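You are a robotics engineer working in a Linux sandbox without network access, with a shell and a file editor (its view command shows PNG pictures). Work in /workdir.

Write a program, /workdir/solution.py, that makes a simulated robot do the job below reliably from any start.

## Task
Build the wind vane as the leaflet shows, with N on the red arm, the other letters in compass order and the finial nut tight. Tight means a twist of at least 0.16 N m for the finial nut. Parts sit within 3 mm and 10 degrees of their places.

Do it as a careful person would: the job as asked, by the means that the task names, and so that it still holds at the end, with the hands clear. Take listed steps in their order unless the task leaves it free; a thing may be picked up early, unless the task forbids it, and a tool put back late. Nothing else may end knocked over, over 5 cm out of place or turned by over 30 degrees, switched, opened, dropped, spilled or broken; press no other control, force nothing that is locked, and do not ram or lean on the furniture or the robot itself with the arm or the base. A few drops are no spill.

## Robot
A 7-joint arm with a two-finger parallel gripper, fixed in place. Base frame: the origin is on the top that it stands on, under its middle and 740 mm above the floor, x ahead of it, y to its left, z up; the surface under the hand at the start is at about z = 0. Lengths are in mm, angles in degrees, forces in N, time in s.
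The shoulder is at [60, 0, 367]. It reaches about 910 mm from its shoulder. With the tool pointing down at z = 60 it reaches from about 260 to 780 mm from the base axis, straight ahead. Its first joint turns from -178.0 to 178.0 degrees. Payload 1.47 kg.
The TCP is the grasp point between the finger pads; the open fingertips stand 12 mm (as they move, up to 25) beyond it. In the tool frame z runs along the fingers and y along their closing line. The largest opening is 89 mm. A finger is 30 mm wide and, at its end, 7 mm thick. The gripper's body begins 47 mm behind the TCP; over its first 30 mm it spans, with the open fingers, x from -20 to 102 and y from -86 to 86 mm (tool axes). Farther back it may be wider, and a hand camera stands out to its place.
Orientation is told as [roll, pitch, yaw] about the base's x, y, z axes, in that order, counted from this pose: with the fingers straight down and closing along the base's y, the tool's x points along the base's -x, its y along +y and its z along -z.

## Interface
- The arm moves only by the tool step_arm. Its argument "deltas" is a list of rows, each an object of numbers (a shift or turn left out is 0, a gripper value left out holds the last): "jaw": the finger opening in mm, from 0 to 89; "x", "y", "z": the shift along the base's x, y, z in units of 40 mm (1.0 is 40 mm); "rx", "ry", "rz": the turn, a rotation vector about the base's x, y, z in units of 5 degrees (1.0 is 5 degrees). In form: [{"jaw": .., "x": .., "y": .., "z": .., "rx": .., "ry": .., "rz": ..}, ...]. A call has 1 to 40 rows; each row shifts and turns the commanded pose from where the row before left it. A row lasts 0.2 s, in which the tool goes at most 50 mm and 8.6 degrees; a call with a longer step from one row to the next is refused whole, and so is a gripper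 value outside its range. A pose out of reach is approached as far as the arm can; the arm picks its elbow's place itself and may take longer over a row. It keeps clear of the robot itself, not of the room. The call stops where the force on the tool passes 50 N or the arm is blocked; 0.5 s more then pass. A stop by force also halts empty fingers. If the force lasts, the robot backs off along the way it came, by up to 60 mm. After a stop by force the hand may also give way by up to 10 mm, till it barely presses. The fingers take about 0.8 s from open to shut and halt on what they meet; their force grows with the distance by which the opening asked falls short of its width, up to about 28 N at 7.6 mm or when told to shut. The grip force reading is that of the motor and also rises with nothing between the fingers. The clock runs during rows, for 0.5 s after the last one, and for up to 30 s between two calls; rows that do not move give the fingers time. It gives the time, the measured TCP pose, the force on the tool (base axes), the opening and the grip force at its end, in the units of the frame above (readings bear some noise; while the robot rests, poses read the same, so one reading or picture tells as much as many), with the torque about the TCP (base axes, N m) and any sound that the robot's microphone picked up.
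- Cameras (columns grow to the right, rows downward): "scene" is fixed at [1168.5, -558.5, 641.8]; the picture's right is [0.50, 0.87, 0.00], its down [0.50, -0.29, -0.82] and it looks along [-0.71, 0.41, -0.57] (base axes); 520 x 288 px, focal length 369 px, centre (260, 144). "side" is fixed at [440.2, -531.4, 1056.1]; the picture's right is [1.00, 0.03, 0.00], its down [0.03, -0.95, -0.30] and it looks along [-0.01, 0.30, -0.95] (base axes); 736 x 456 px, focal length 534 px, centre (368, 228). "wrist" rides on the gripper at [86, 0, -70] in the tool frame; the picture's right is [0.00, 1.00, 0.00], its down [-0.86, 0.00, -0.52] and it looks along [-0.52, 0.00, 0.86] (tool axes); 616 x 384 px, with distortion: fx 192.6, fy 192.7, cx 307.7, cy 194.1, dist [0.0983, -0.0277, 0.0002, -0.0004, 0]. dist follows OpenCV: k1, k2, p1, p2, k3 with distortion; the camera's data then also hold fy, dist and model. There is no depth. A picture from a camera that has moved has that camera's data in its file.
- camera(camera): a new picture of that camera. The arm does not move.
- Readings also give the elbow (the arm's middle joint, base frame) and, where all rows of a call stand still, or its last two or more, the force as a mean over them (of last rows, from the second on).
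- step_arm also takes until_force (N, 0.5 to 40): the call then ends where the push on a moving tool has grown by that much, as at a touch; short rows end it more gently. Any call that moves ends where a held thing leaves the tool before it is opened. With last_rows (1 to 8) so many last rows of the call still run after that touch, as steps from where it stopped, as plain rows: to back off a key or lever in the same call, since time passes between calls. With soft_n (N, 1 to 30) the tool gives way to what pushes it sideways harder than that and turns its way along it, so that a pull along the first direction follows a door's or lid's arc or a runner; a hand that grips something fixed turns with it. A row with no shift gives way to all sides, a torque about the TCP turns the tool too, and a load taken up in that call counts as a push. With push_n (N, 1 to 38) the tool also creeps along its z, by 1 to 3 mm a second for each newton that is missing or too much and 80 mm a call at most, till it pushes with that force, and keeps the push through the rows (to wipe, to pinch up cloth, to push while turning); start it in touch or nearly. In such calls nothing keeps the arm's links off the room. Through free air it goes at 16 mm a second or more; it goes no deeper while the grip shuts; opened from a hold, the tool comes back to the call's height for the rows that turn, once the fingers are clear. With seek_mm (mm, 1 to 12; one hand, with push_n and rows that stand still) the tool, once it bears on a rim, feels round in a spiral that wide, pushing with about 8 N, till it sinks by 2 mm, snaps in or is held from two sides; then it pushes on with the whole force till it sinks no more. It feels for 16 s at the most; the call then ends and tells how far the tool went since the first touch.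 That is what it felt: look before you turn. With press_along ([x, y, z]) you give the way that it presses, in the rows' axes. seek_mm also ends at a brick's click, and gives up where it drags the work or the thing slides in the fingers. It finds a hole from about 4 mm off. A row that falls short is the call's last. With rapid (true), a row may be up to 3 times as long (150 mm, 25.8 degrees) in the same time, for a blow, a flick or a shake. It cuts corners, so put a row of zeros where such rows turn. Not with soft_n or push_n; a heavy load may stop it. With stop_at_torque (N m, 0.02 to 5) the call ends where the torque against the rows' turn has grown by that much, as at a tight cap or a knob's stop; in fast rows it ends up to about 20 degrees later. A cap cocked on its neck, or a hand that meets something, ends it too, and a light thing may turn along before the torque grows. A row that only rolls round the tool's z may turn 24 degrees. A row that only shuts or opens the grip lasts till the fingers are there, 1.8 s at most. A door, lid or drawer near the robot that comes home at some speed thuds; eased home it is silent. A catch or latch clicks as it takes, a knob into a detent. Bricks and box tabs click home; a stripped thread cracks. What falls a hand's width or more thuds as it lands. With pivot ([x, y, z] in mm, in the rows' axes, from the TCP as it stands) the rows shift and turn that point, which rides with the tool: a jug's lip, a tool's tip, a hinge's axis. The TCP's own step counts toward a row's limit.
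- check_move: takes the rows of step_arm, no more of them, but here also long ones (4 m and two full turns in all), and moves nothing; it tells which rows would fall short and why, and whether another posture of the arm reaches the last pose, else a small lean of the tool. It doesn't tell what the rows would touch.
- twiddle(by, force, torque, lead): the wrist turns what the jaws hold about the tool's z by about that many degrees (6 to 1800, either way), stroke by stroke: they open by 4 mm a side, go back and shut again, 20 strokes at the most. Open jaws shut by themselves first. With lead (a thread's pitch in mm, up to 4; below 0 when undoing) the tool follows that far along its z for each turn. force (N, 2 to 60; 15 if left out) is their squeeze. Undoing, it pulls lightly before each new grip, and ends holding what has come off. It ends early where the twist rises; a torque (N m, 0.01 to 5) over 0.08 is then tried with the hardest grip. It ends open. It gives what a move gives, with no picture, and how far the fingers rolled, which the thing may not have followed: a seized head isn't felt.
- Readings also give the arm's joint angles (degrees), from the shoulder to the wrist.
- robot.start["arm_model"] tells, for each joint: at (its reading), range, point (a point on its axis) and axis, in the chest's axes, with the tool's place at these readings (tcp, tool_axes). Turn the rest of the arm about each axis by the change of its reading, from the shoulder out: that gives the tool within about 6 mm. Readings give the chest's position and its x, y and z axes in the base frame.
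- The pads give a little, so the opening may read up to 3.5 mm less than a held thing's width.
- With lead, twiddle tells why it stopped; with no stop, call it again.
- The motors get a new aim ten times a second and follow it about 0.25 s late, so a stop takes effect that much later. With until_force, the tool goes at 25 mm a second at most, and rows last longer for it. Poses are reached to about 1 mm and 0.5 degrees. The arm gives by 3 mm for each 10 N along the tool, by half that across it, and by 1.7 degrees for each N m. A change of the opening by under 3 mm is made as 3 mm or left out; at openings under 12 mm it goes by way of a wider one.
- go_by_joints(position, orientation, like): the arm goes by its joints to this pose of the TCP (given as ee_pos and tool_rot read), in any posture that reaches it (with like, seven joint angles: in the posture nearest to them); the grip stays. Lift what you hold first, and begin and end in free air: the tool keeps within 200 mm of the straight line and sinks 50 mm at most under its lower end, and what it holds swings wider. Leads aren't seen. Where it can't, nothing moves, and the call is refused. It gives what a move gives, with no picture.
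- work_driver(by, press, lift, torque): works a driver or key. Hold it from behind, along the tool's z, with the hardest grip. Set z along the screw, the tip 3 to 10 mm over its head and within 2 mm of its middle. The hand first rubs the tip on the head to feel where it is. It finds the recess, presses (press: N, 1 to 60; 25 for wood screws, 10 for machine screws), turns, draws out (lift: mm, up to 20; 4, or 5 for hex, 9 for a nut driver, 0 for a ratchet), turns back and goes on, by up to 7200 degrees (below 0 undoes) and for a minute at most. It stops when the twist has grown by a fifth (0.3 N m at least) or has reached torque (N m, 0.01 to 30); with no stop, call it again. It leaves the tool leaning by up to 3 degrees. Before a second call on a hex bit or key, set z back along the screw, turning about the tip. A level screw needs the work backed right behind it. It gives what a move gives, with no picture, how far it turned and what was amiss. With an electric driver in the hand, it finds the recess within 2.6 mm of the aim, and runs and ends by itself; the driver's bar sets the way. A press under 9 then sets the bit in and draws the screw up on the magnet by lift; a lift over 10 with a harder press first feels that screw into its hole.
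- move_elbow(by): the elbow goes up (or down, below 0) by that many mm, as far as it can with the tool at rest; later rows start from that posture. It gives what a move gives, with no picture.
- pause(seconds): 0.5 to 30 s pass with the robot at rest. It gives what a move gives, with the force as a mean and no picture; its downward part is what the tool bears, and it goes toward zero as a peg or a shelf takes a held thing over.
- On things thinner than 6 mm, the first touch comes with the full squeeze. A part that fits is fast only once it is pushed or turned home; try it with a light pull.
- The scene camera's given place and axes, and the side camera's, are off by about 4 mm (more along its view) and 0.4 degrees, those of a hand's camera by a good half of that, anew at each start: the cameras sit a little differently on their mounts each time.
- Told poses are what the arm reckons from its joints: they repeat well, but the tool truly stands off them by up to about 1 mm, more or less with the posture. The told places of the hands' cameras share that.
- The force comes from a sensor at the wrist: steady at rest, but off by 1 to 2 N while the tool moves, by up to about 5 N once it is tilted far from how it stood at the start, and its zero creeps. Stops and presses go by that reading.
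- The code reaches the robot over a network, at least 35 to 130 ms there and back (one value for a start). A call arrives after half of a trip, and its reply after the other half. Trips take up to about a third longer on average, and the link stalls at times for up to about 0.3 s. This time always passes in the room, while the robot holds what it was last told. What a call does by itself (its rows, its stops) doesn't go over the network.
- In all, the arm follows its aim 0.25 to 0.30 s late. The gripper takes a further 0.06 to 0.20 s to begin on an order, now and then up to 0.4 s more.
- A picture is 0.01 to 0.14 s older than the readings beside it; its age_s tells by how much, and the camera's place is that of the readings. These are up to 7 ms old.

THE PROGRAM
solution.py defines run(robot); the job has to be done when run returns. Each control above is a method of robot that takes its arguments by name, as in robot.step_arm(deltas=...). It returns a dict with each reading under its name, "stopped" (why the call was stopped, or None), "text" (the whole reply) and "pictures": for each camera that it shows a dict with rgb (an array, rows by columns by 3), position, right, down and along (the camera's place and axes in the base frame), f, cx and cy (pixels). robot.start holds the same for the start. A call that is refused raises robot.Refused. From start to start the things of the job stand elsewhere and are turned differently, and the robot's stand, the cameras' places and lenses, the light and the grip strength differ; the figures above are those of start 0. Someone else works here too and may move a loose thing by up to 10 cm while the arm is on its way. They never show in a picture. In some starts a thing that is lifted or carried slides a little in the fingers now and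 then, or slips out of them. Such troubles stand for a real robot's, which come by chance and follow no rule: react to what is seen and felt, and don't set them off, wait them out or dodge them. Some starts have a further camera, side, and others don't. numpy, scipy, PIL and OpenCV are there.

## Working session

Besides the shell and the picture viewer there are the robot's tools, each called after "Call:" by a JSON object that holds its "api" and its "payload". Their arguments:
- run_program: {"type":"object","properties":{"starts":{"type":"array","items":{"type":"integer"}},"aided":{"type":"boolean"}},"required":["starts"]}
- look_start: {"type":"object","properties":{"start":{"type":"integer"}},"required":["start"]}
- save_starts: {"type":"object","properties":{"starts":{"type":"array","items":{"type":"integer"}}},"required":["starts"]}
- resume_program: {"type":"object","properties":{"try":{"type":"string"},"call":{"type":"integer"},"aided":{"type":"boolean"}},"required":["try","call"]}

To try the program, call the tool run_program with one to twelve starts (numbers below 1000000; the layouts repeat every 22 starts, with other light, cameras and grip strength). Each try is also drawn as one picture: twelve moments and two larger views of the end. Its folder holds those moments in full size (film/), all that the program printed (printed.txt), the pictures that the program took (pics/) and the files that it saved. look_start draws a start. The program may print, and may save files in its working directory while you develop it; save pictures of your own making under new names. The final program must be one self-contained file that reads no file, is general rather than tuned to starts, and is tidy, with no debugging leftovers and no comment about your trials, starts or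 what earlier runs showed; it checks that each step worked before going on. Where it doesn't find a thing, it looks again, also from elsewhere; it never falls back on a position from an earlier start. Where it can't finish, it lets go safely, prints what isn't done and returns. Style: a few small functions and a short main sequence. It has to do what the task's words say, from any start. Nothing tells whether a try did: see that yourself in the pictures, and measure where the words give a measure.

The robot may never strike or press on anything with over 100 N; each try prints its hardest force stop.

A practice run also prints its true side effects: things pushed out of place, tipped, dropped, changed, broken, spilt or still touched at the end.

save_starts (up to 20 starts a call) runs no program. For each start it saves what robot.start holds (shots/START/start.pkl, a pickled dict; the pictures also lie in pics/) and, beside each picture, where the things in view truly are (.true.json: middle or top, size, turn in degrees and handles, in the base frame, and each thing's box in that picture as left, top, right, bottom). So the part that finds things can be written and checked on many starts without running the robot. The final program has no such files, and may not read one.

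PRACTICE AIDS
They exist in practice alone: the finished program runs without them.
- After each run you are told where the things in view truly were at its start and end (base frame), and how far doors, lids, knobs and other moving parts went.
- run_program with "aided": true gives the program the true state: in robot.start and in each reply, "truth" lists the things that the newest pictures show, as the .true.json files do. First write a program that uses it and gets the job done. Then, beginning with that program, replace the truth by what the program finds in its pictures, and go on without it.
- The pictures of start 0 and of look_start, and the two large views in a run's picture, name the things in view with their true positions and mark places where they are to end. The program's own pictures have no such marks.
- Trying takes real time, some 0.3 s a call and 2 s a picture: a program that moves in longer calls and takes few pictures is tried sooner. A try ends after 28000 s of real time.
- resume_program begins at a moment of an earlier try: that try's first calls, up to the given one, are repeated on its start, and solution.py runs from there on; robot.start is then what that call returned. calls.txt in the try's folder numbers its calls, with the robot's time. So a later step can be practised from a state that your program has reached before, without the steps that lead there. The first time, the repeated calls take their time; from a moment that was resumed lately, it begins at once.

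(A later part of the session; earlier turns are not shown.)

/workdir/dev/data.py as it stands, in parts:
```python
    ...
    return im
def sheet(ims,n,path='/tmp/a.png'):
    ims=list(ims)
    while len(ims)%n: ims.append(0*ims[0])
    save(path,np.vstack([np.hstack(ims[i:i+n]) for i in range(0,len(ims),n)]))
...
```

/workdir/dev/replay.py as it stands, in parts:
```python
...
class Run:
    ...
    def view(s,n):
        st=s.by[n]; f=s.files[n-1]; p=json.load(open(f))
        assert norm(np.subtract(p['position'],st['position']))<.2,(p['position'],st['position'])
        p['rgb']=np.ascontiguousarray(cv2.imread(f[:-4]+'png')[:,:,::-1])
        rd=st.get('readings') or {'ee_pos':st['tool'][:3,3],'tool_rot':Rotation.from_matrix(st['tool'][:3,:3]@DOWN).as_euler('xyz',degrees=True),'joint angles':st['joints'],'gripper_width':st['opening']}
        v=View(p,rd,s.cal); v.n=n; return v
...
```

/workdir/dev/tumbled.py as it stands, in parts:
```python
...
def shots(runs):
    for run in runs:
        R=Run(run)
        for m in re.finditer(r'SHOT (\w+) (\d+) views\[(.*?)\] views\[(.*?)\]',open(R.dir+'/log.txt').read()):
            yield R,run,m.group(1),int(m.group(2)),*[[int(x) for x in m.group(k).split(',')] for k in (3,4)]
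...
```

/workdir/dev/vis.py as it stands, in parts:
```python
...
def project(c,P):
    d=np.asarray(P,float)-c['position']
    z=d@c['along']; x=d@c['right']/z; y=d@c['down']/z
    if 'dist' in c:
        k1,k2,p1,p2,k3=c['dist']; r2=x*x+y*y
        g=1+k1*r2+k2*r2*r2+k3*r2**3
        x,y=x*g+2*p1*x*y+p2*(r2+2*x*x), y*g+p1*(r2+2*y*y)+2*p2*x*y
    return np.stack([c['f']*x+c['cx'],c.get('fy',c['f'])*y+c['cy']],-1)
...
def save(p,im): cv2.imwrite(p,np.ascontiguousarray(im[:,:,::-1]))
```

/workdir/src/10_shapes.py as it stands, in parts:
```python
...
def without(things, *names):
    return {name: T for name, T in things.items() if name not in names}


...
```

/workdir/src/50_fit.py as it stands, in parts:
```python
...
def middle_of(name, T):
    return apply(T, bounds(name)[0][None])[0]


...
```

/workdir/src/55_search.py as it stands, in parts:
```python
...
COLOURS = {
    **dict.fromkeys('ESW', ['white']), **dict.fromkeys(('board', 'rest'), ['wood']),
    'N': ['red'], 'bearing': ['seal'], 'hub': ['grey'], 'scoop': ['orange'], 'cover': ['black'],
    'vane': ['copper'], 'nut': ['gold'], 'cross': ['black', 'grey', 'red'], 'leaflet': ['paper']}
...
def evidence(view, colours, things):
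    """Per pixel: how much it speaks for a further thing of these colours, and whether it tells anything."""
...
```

```bash
cd /workdir && cat > /tmp/v.py <<'EOF'
__name__='x'; exec(open('/workdir/dev/tumbled.py').read())
ims=[]
for R,run,name,tilt,near,mid in shots(['038_start72','038_start73','038_start76']):
    if (run[9:],near[0]) not in [('72',22),('72',55),('73',23),('73',56),('76',62)]: continue
    st=R.by[near[0]]; T=st['things'][name]; others=without(st['things'],name); row=[]
    for n in near:
        v=R.view(n); c=v.project(middle_of(name,T)[None])[0].astype(int); e=evidence(v,COLOURS[name],others)
        cut=lambda im: cv2.resize(cv2.getRectSubPix(im,(130,130),tuple(map(float,c))),(200,200))
        row+=[cut(v.rgb),cut(np.uint8(np.dstack([127+127*e[...,0]]*3)))]
    ims.append(np.hstack(row))
save('/tmp/a.png',np.vstack(ims))
EOF
OMP_NUM_THREADS=1 python /tmp/v.py
```

```text
(no output)
```

View /tmp/a.png

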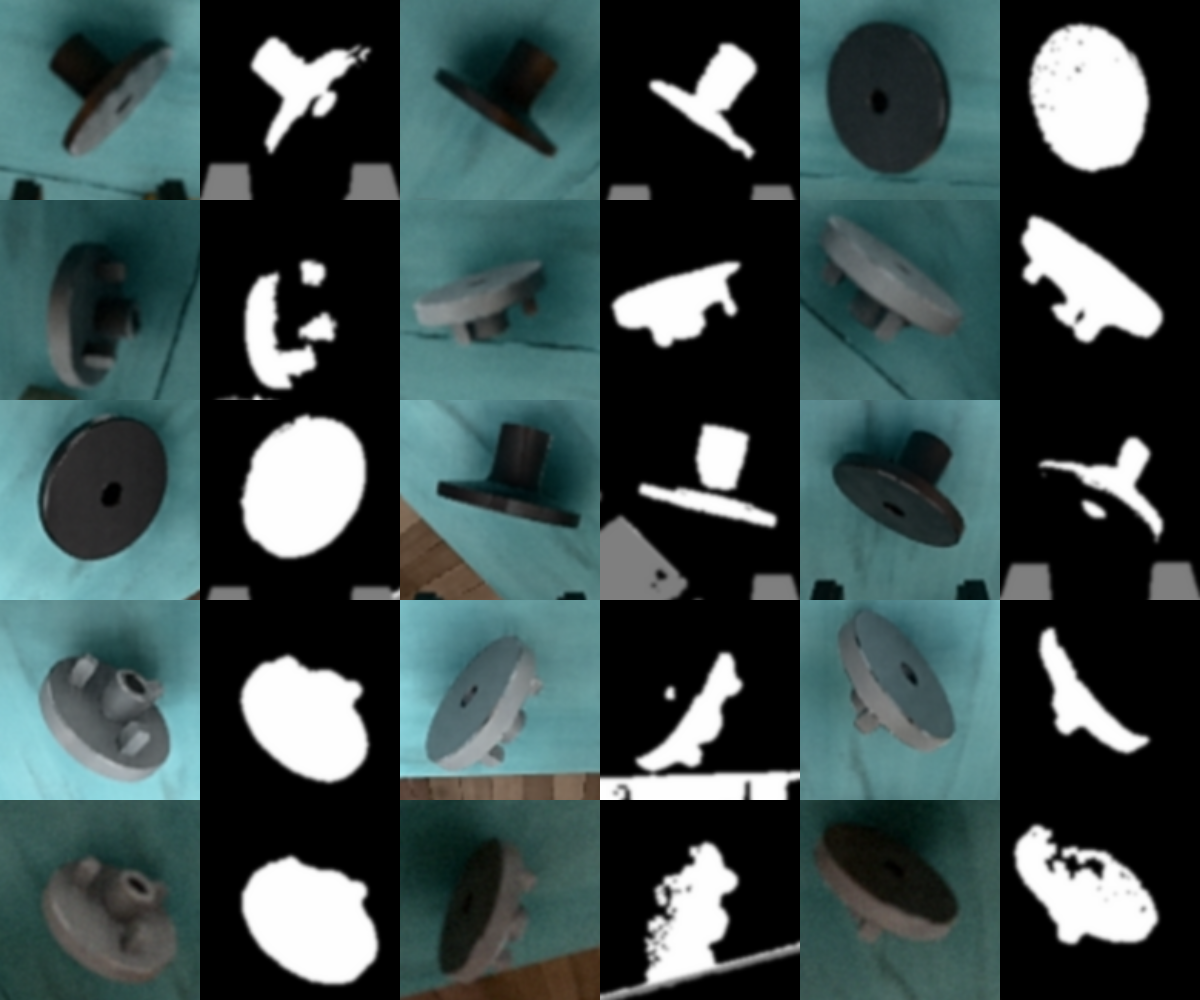

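```bash
cd /workdir && cat dev/build.sh && dev/build.sh && wc -l solution.py src/*.py
```

```text
#!/bin/bash
# usage: build.sh [extra files appended]
cd /workdir; cat src/*.py "$@" > solution.py; python -m py_compile solution.py; rm -rf __pycache__; wc -l solution.py
1794 solution.py
  1794 solution.py
    92 src/00_head.py
    98 src/10_shapes.py
   217 src/20_reach.py
   152 src/30_grips.py
   119 src/35_seats.py
    84 src/40_arm.py
    27 src/45_viewpoints.py
   212 src/50_fit.py
   191 src/55_search.py
   263 src/60_scene.py
   271 src/70_steps.py
    68 src/90_run.py
  3588 total
```

```bash
cd /workdir && cat src/50_fit.py src/55_search.py
```

```text
# ---------------------------------------------------------------- fitting models to pictures

Match = namedtuple('Match', 'points pull miss weight support')
# offsets: of the joints' readings; error: in how the camera sits; clarity: how plainly its pictures show edges.
Calibration = namedtuple('Calibration', 'offsets error clarity', defaults=(np.zeros(7), pose(), 1))


def hand_pieces(opening):
    side, end = opening / 2, tip(opening)
    finger = [box((-17, 17), (side, side + 8), (end - 45, end + 1)), box((-13, 13), (side + 2, side + 15), (end - 45, end - 9)),
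              np.vstack([box((-20, 20), (side + 2, side + 20), [end - 26]), box((-20, 20), (8, 0.7 * side + 62), [-60])])]
    return [*finger, *[piece * (1, -1, 1) for piece in finger], box((-40, 40), (-60, 60), (-160, -45))]


@cache
def faces(part, opening=0):
    """The planes of each piece of a model."""
    return [np.unique(ConvexHull(piece).equations.round(4), axis=0)
            for piece in (hand_pieces(opening) if part == 'hand' else PIECES[part])]


@cache
def edges(part):
    """Short stretches of a model's edges: middle, span and the normals of the faces on both sides."""
    spacing, rows = max(1.5, np.median(np.ptp(np.vstack(PIECES[part]), axis=0)) / 50), []
    for piece in PIECES[part]:
        hull = ConvexHull(piece)
        for i, k in product(range(len(hull.simplices)), range(3)):
            normals = hull.equations[[i, hull.neighbors[i, k]], :3]
            if i < hull.neighbors[i, k] and normals[0] @ normals[1] < 0.9999:
                a, b = piece[np.delete(hull.simplices[i], k)]
                count = int(norm(b - a) / spacing) + 1
                rows += [(a + (t + 0.5) / count * (b - a), (b - a) / count, *normals) for t in range(count)]
    rows = np.array(rows)
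    for planes, (out, back) in product(faces(part), ((2, 3), (3, 2))):
        beside = rows[:, 0] + 0.5 * rows[:, out] - 0.15 * rows[:, back]
        rows = rows[(beside @ planes[:, :3].T + planes[:, 3]).max(1) > 0]
    return rows


def covered(points, eye, T, pieces):
    """Which points a thing at pose T hides from the eye."""
    hidden, ends = np.zeros(len(points), bool), apply(inverse(T), np.vstack([points, eye]))
    for planes in pieces:
        heights = ends @ planes[:, :3].T + planes[:, 3] + 0.3
        near, far = heights[:-1], heights[-1]
        t = near / (near - far + 1e-9)
        enter = np.where(near > 0, np.where(far > 0, 2, t), 0).max(1)
        hidden |= enter < np.where((near <= 0) & (far > 0), t, 1).min(1)
    return hidden


def camera_pose(picture):
    return pose(picture['position'], np.column_stack([picture[axis] for axis in ('right', 'down', 'along')]))


class View:
    """A picture of the hand camera, freed of its distortion."""
    ZOOM = 1.5

    def __init__(self, picture, readings, calibration):
        K = np.array([[picture['f'], 0, picture['cx'] - 0.5], [0, picture['fy'], picture['cy'] - 0.5], [0, 0, 1]])
        self.size = np.multiply(picture['rgb'].shape[1::-1], self.ZOOM).astype(int)
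        self.focal, self.centre = self.ZOOM * picture['f'], self.ZOOM * K[:2, 2]
        lens = np.column_stack([self.focal * X, self.focal * Y, (*self.centre, 1)])
        maps = cv2.initUndistortRectifyMap(K, np.array(picture['dist']), None, lens, self.size, cv2.CV_32FC1)
        self.rgb = cv2.remap(picture['rgb'], *maps, cv2.INTER_CUBIC, borderMode=cv2.BORDER_REPLICATE)
        self.valid = cv2.erode(cv2.remap(np.ones(picture['rgb'].shape[:2], np.uint8), *maps, cv2.INTER_NEAREST),
                               np.ones((7, 7)), borderValue=0)
        self.joints, self.opening = np.array(readings['joint angles']), readings['gripper_width']
        self.told = told_pose(readings), camera_pose(picture)
        self.correct(calibration)

    def correct(self, calibration):
        self.tool, self.camera = warp(self.joints, calibration.offsets) @ self.told @ [pose(), calibration.error]
        self.clarity = calibration.clarity

    @cached_property
    def slopes(self):
        return [cv2.Scharr(self.rgb, cv2.CV_16S, *way) for way in ((1, 0), (0, 1))]

    @cached_property
    def masks(self):
        """For each colour its pixels, packed as bits; the teal of the bench sets the white balance."""
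        logs = np.log(np.float32(self.rgb) + 8)
        some = logs[::4, ::4][self.valid[::4, ::4] > 0]
        teal = (some[:, 1:] - some[:, :1]).min(1) > 0.1
        red, green, blue = cv2.split(logs - np.median(some[teal] if teal.any() else some, 0))
        redness = red - green - 0.42
        strength, hue = cv2.cartToPolar(redness, green - blue - 0.05, angleInDegrees=True)
        tints = np.dstack([(hue + 90) % 360 - 90, strength, green, redness])
        return {colour: np.packbits(cv2.inRange(tints, *zip(*limits))) for colour, limits in TINTS.items()}

    @cached_property
    def bench(self):
        """The pixels within the outline of the bench top."""
        teal = cv2.morphologyEx(self.coloured(['teal']) * self.valid, cv2.MORPH_OPEN, np.ones((5, 5)))
        blobs = [blob for blob in cv2.findContours(teal, cv2.RETR_EXTERNAL, cv2.CHAIN_APPROX_SIMPLE)[0]
                 if cv2.contourArea(blob) > 2000]
        return cv2.fillConvexPoly(teal, cv2.convexHull(np.vstack(blobs)), 1) > 0 if blobs else teal > 0

    def coloured(self, colours):
        bits = np.bitwise_or.reduce([self.masks[colour] for colour in colours])
        return np.unpackbits(bits, count=self.valid.size).reshape(self.valid.shape) > 0

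    def project(self, points):
        local = apply(inverse(self.camera), points)
        return self.focal * local[..., :2] / np.maximum(local[..., 2:], 1) + self.centre

    def sees(self, points, things):
        """Which points are in the picture and not hidden."""
        seen, eye = sample(self.valid, self.project(points)[None])[0] > 0, self.camera[:3, 3]
        seen[seen] = ~covered(points[seen], eye, self.tool, faces('hand', round(self.opening)))
        for name, T in things.items():
            middle, radius = bounds(name)
            rays, line = points[seen] - eye, apply(T, middle[None])[0] - eye
            near = np.flatnonzero(seen)[norm(np.cross(unit(rays), line), axis=1) < radius]
            if len(near):
                seen[near] = ~covered(points[near], eye, T, faces(kind(name)))
        return seen

    def outline(self, name, T, things):
        """The stretches of a thing's edges that show in the picture."""
        rows = edges(kind(name))
        facing = np.einsum('nk,njk->nj', unit(apply(inverse(T), self.camera[None, :3, 3]) - rows[:, 0]), rows[:, 2:])
        rim = (facing[:, 0] > 0) != (facing[:, 1] > 0)
        crease = (facing.min(1) > 0.1) & ((rows[:, 2] * rows[:, 3]).sum(1) < 0.8)
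        rows = rows[rim | crease]
        return rows[self.sees(apply(T, rows[:, 0]), {**things, name: T})]

    def match(self, rows, T, reach):
        """Looks across each stretch, within reach (pixels), for the edge in the picture."""
        points = apply(T, rows[:, 0])
        at = self.project(points)
        span = self.project(apply(T, rows[:, 0] + rows[:, 1])) - at
        along, steps = unit(span), np.arange(-int(2 * reach) - 2, int(2 * reach) + 3)
        across = along[:, ::-1] * (1, -1)
        slope = np.stack([sample(image, at[:, None] + steps[:, None] * across[:, None]) for image in self.slopes], -1) / 32
        height, slant = [norm(np.einsum('nsck,nk->nsc', slope, way), axis=2) for way in (across, along)]
        before, peak, after = height[:, :-2], height[:, 1:-1], height[:, 2:]
        miss = steps[1:-1] + 0.5 * (after - before) / np.maximum(2 * peak - before - after, 1e-6)
        clear = np.maximum(peak - slant[:, 1:-1], 0) * (peak >= np.maximum(before, after))
        worth = clear / (clear + 6) * np.exp(-0.5 * np.minimum(miss / reach, 9) ** 2)
        edge = np.arange(len(rows)), worth.argmax(1)
        local = apply(inverse(self.camera), points)
        pull = np.column_stack([across, -(across * local[:, :2]).sum(1) / local[:, 2]]) * self.focal / local[:, 2:]
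        return Match(points, pull @ self.camera[:3, :3].T, miss[edge].clip(-50, 50), worth[edge], norm(span, axis=1))


def sample(image, at):
    return cv2.remap(image, np.float32(at), None, cv2.INTER_LINEAR) if at.size else np.zeros(at.shape[:2] + image.shape[2:])


@cache
def bounds(name):
    """Middle and radius of a ball round a thing."""
    corners = np.vstack(PIECES[kind(name)])
    middle = (corners.min(0) + corners.max(0)) / 2
    return middle, norm(corners - middle, axis=1).max()


def middle_of(name, T):
    return apply(T, bounds(name)[0][None])[0]


def levers(points, pull, about):
    """How a shift (mm) and a turn (degrees) about a point move the edges across the picture."""
    return np.hstack([pull, np.radians(np.cross(points - about, pull))])


def twisted(T, twist, about):
    return pose(about + twist[:3], turn_matrix(twist[3:])) @ shifted(T, -about)


def fit(views, name, T, things, doubt, reach, axes=np.eye(3), about=None):
    """Fits a thing's edges to the pictures. doubt: how far shift and turn may be off, for each of the axes.

    Returns the pose and the share of its outline that the pictures bear out."""
    start, about, twist = T, middle_of(name, T) if about is None else about, np.zeros(6)
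    scale = np.kron(np.eye(2), axes) / doubt
    stiffness = scale @ scale.T
    for turn, width in enumerate(np.geomspace(reach, 1.1, 9)):
        if turn % 3 == 0:
            outlines = [view.outline(name, T, things) for view in views]
        found = Match(*map(np.concatenate, zip(*[view.match(rows, T, width) for view, rows in zip(views, outlines)])))
        J, weight = levers(found.points, found.pull, about + twist[:3]), found.weight * found.support / (4 * width ** 2)
        twist += np.linalg.solve(J.T * weight @ J + stiffness, J.T * weight @ found.miss - stiffness @ twist)
        T = twisted(start, twist, about)
    return T, found.weight @ found.support / (found.support.sum() + 20) / views[0].clarity


def calibrate(views, name, T, things):
    """Calibrates arm and camera by pictures of one upright thing. Returns its pose and the calibration."""
    start, about, twist = T, middle_of(name, T), np.zeros(19)
    stiffness = np.diag(np.power([10, 10, 0.3, 0.05, 0.05, 5, 3, 3, 6, 0.4, 0.4, 0.4, *[0.2] * 7], -2.))
    for width in np.geomspace(9, 1.1, 18):
        normal, pull = stiffness.copy(), -stiffness @ twist
        for view in views:
            found = view.match(view.outline(name, T, things), T, width)
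            camera, *joints = [-levers(found.points, found.pull, A[:3, 3]) @ np.kron(np.eye(2), A[:3, :3])
                               for A in (view.camera, *frames(view.joints))]
            J = np.column_stack([levers(found.points, found.pull, middle_of(name, T)), camera,
                                 *[joint[:, 5 - i % 2] for i, joint in enumerate(joints)]])
            weight = found.weight * found.support / (4 * width ** 2)
            normal, pull = normal + J.T * weight @ J, pull + J.T * weight @ found.miss
        twist += np.linalg.solve(normal, pull)
        T, calibration = twisted(start, twist[:6], about), Calibration(twist[12:], pose(twist[6:9], turn_matrix(twist[9:12])))
        for view in views:
            view.correct(calibration)
    return T, calibration._replace(clarity=min(fit(views, name, T, things, [0.1] * 6, 1.2)[1] / 0.6, 1.1))


# ---------------------------------------------------------------- finding things by colour and shape

Guess = namedtuple('Guess', 'score name pose')

# Limits of hue (degrees), strength, lightness and redness (logs of ratios).
ANY = (-999, 999)
TINTS = {
    'teal': ((135, 225), (0.25, 9), (-1.2, 9), ANY),
    'red': ((-15, 32), (0.5, 9), ANY, ANY),
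    'orange': ((28, 76), ANY, (-9, 0.3), (0.48, 9)),
    'copper': ((28, 86), (0.25, 9), (-9, 0.3), (0.12, 9)),
    'gold': ((70, 105), (0.5, 9), ANY, (-9, 0.48)),
    'wood': ((42, 95), (0.2, 1.5), (-1.2, 9), (-9, 0.48)),
    'white': (ANY, (0, 0.25), (-0.55, 9), ANY),
    'paper': (ANY, (0, 0.25), (0.1, 9), ANY),
    'grey': (ANY, (0, 0.2), (-1.3, 0.4), ANY),
    'black': (ANY, (0, 0.5), (-9, -0.5), (-0.42, 9)),
    'seal': ((-25, 42), (0.13, 1.3), (-1.1, 0.6), ANY)}
COLOURS = {
    **dict.fromkeys('ESW', ['white']), **dict.fromkeys(('board', 'rest'), ['wood']),
    'N': ['red'], 'bearing': ['seal'], 'hub': ['grey'], 'scoop': ['orange'], 'cover': ['black'],
    'vane': ['copper'], 'nut': ['gold'], 'cross': ['black', 'grey', 'red'], 'leaflet': ['paper']}
# Turns that leave a thing's silhouette much the same.
TWINS = {**dict.fromkeys(('N', 'E', 'S', 'board', 'rest'), yawed([180])), 'hub': yawed(range(15, 120, 15)),
         'scoop': pose(7 * Z, turn_matrix(np.outer(range(45, 360, 45), unit(np.array([52, 0, 12]))))) @ pose(-7 * Z)}
UPRIGHT, TUMBLED = (5, 5, 0.2, 0.1, 0.1, 10), (5, 5, 5, 10, 10, 10)


def best(guesses):
    return max(guesses, key=lambda found: found.score)


def grown(mask):
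    return cv2.dilate(np.uint8(mask), np.ones((5, 5))) > 0


def silhouette(view, pieces, T):
    mask = np.zeros_like(view.valid)
    for piece in pieces:
        points = apply(T, np.linspace(piece[:, None], piece, 12).reshape(-1, 3) if len(piece) == 8 else piece)
        points = points[(points - view.camera[:3, 3]) @ view.camera[:3, 2] > 10]
        if len(points):
            cv2.fillConvexPoly(mask, cv2.convexHull(view.project(points).clip(-9999, 9999).astype(np.int32)), 1)
    return grown(mask)


def evidence(view, colours, things):
    """Per pixel: how much it speaks for a further thing of these colours, and whether it tells anything."""
    sought = grown(view.coloured(colours)) & ~view.coloured(['teal'])
    telling = (view.valid > 0) & ~silhouette(view, hand_pieces(view.opening), view.tool)
    if colours != ['paper']:
        telling &= view.bench | ~sought
    for name, T in things.items():
        if name in ('easel', 'stand'):
            telling &= ~silhouette(view, PIECES[name], T)
        elif kind(name) != 'walls':
            telling &= ~(silhouette(view, PIECES[kind(name)], T) & grown(view.coloured(COLOURS[kind(name)])) & sought)
    return cv2.GaussianBlur(np.float32(np.dstack([np.where(sought, 1, -1) * telling, telling])), (0, 0), 1.2)


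def votes(views, maps, points):
    """The mean vote for each row of points; near views count most, and blind ones a little."""
    vote = weight = 0
    for view, image in zip(views, maps):
        nearness = 1 / ((points[:, :1] - view.camera[:3, 3]) ** 2).sum((1, 2))
        ayes, telling = sample(image, view.project(points)).mean(1).T
        vote, weight = vote + nearness * ayes, weight + nearness * (telling + 0.8 / len(views))
    return vote / weight * (1 + 0.8 / len(views))


@cache
def marks(part):
    """Points spread over a thing that show its colour."""
    margin = 0.96 * edges('leaflet')[:, 0] + 0.04 * SHEET.mean(0)
    points = {'bearing': lathe((8.2, 10), sides=70), 'leaflet': margin}.get(part, surface(part))
    chosen, far = [], np.full(len(points), np.inf)
    for _ in range(70):
        chosen.append(points[far.argmax()])
        far = np.minimum(far, norm(points - chosen[-1], axis=1))
    return np.array(chosen)


def likeness(views, maps, part, poses):
    """How well the silhouette of a thing lies on its colour, from -1 to 1."""
    points = apply(poses, marks(part))
    return votes(views, maps, points) - 0.03 * np.maximum(-1 - points[..., 2].min(1), 0)


@cache
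def rests(part):
    """Poses in which a part can lie on the bench."""
    planes, middle = ConvexHull(np.vstack(PIECES[part])).equations, surface(part).mean(0)
    feet = middle - planes[:, :3] * (planes @ (*middle, 1))[:, None]
    stable = planes[(feet @ planes[:, :3].T + planes[:, 3]).max(1) < 0.3]
    lying = pose(-stable[:, 3:] * Z, np.array([Rotation.align_vectors([-Z], [down])[0].as_matrix() for down in stable[:, :3]]))
    leaning = pose(9 * Z, spin(0, RANDOM.uniform(0, 360, len(lying)))) @ pose(-7 * Z)
    return np.vstack([lying, leaning]) if part == 'scoop' else lying


def climb(views, maps, part, spots, yaws, tumbled):
    """Tries many poses at some spots and improves the best of them at random."""
    count, (middle, radius) = 6000 if tumbled else 1500, bounds(part)
    poses = yawed(RANDOM.choice(yaws, count)) @ (RANDOM.choice(rests(part), count) if tumbled else pose())
    shifts = RANDOM.choice(spots, count) - apply(poses, RANDOM.choice(marks(part), (count, 1)))[:, 0]
    shifts[:, 2] = RANDOM.choice([0, 0, 12], count) * (part in SITES)
    poses = shifted(poses, shifts)
    scores = likeness(views, maps, part, poses)
    spread = np.multiply((1, 1, 0.5 * tumbled, tumbled, 0.7 * tumbled, 2), np.repeat((2 + radius / 12, 7), 3))
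    for keep, scale in zip(np.geomspace(count / 50, 8, 11).astype(int), np.geomspace(1.3, 0.1, 11)):
        poses, twists = poses[np.argsort(-scores)[:keep]], RANDOM.normal(0, scale, (keep, 20, 6)) * spread
        twists[:, 0], about = 0, apply(poses, middle[None])
        turns = turn_matrix(twists[..., 3:].reshape(-1, 3)).reshape(keep, 20, 3, 3)
        tried = pose(about + twists[..., :3], turns) @ shifted(poses[:, None], -about)
        scores = likeness(views, maps, part, tried.reshape(-1, 4, 4)).reshape(keep, 20)
        poses, scores = tried[np.arange(keep), scores.argmax(1)], scores.max(1)
    kept = []
    for T in poses[np.argsort(-scores)]:
        if all(np.greater(gap(T, other), (8, 25)).any() for other in kept):
            kept.append(T)
    return kept[:3]


def judged(views, maps, name, T, things, tumbled):
    """Fits a rough pose to the edges and scores it; lying poses start a little behind."""
    if name == 'bearing' and T[2, 2] < -0.5:
        T = T @ pose(10 * Z, DOWN)
    T, share = fit(views, name, T, things, TUMBLED if tumbled else UPRIGHT, 4 + bounds(name)[1] / 30)
    return Guess(share + 0.4 * likeness(views, maps, kind(name), T[None])[0] - 0.06 * tumbled, name, T)


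def guess(views, maps, names, things, spots, yaws):
    """Guesses at what lies at some spots: upright at first, then in any pose."""
    guesses = []
    for tumbled in [True] if kind(names[0]) == 'scoop' else [False, True] if kind(names[0]) in SITES else [False]:
        if max([found.score for found in guesses], default=0) < 0.8:
            for name in names:
                poses = climb(views, maps, kind(name), spots, yaws, tumbled)
                poses += [poses[0] @ turn for turn in TWINS.get(kind(name), ())]
                guesses += [judged(views, maps, name, T, things, tumbled) for T in poses]
    return guesses


def search(views, names, things, area, tries, yaws=range(360)):
    """Guesses, the best first, at the likeliest places of an area, for things of one colour."""
    maps = [evidence(view, COLOURS[kind(names[0])], things) for view in views]
    hot = np.max([[votes(views, maps, row[:, None] + height * Z) for row in area] for height in (8, 20)], 0).clip(0, 1) ** 2
    radius, guesses = bounds(names[0])[1], []
    for _ in range(tries):
        heat = cv2.GaussianBlur(hot, (0, 0), radius / 4 / norm(area[0, 1] - area[0, 0]))
        seed = area.reshape(-1, 3)[heat.argmax()]
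        spots = area[(hot > 0.1) & (norm(area - seed, axis=2) < radius)]
        if not len(spots):
            break
        blur = [norm(view.camera[:3, 3] - seed) / (sample(image, view.project(seed[None, None]))[0, 0, 1] + 0.3 * view.sees(seed[None], {})[0] + 0.01)
                for view, image in zip(views, maps)]
        guesses += guess(*[[items[i] for i in np.argsort(blur)[:4]] for items in (views, maps)], names, things, spots, yaws)
        hot[norm(area - seed, axis=2) < 0.7 * radius] = 0
    return sorted(guesses, key=lambda found: -found.score)


def patch(T, xs, ys, spacing=4):
    """A grid of points on the bench."""
    x, y = np.meshgrid(np.arange(*xs, spacing), np.arange(*ys, spacing))
    return apply(T, np.dstack([x, y, 0 * x])) * (1, 1, 0)


LOOKALIKES = [[['board'], ['rest']], [['N'], ['vane'], ['nut'], ['scoop 1', 'scoop 2', 'scoop 3']],
              [['E', 'S', 'W'], ['hub'], ['cover']], [['bearing']]]


def discover(views, wanted, things, area, spare=1, least=0.45):
    """Searches an area for some things, those of strong colours first; returns the poses of those found."""
    found = {}
    for group in LOOKALIKES:
        guesses, known = [], {**things, **found}
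        group = [[name for name in names if name in wanted] for names in group]
        for names in filter(None, group):
            guesses += search(views, sorted(set(map(kind, names))), known, area, sum(map(len, group)) + spare)
        for score, part, T in sorted(guesses, key=lambda guess: -guess.score):
            names = [name for name in wanted if kind(name) == part and name not in found]
            if names and score > least and not any(overlap(part, T, *other) for other in found.items()):
                found[names[0]] = T
    return found


def overlap(name, T, other, U):
    """Whether two things would take up the same room."""
    inside = [(apply(inverse(U) @ T, surface(name)) @ planes[:, :3].T + planes[:, 3]).max(1) < 1 for planes in faces(kind(other))]
    return np.any(inside, 0).mean() > (0.25 if kind(other) not in SITES else 0.08)
```

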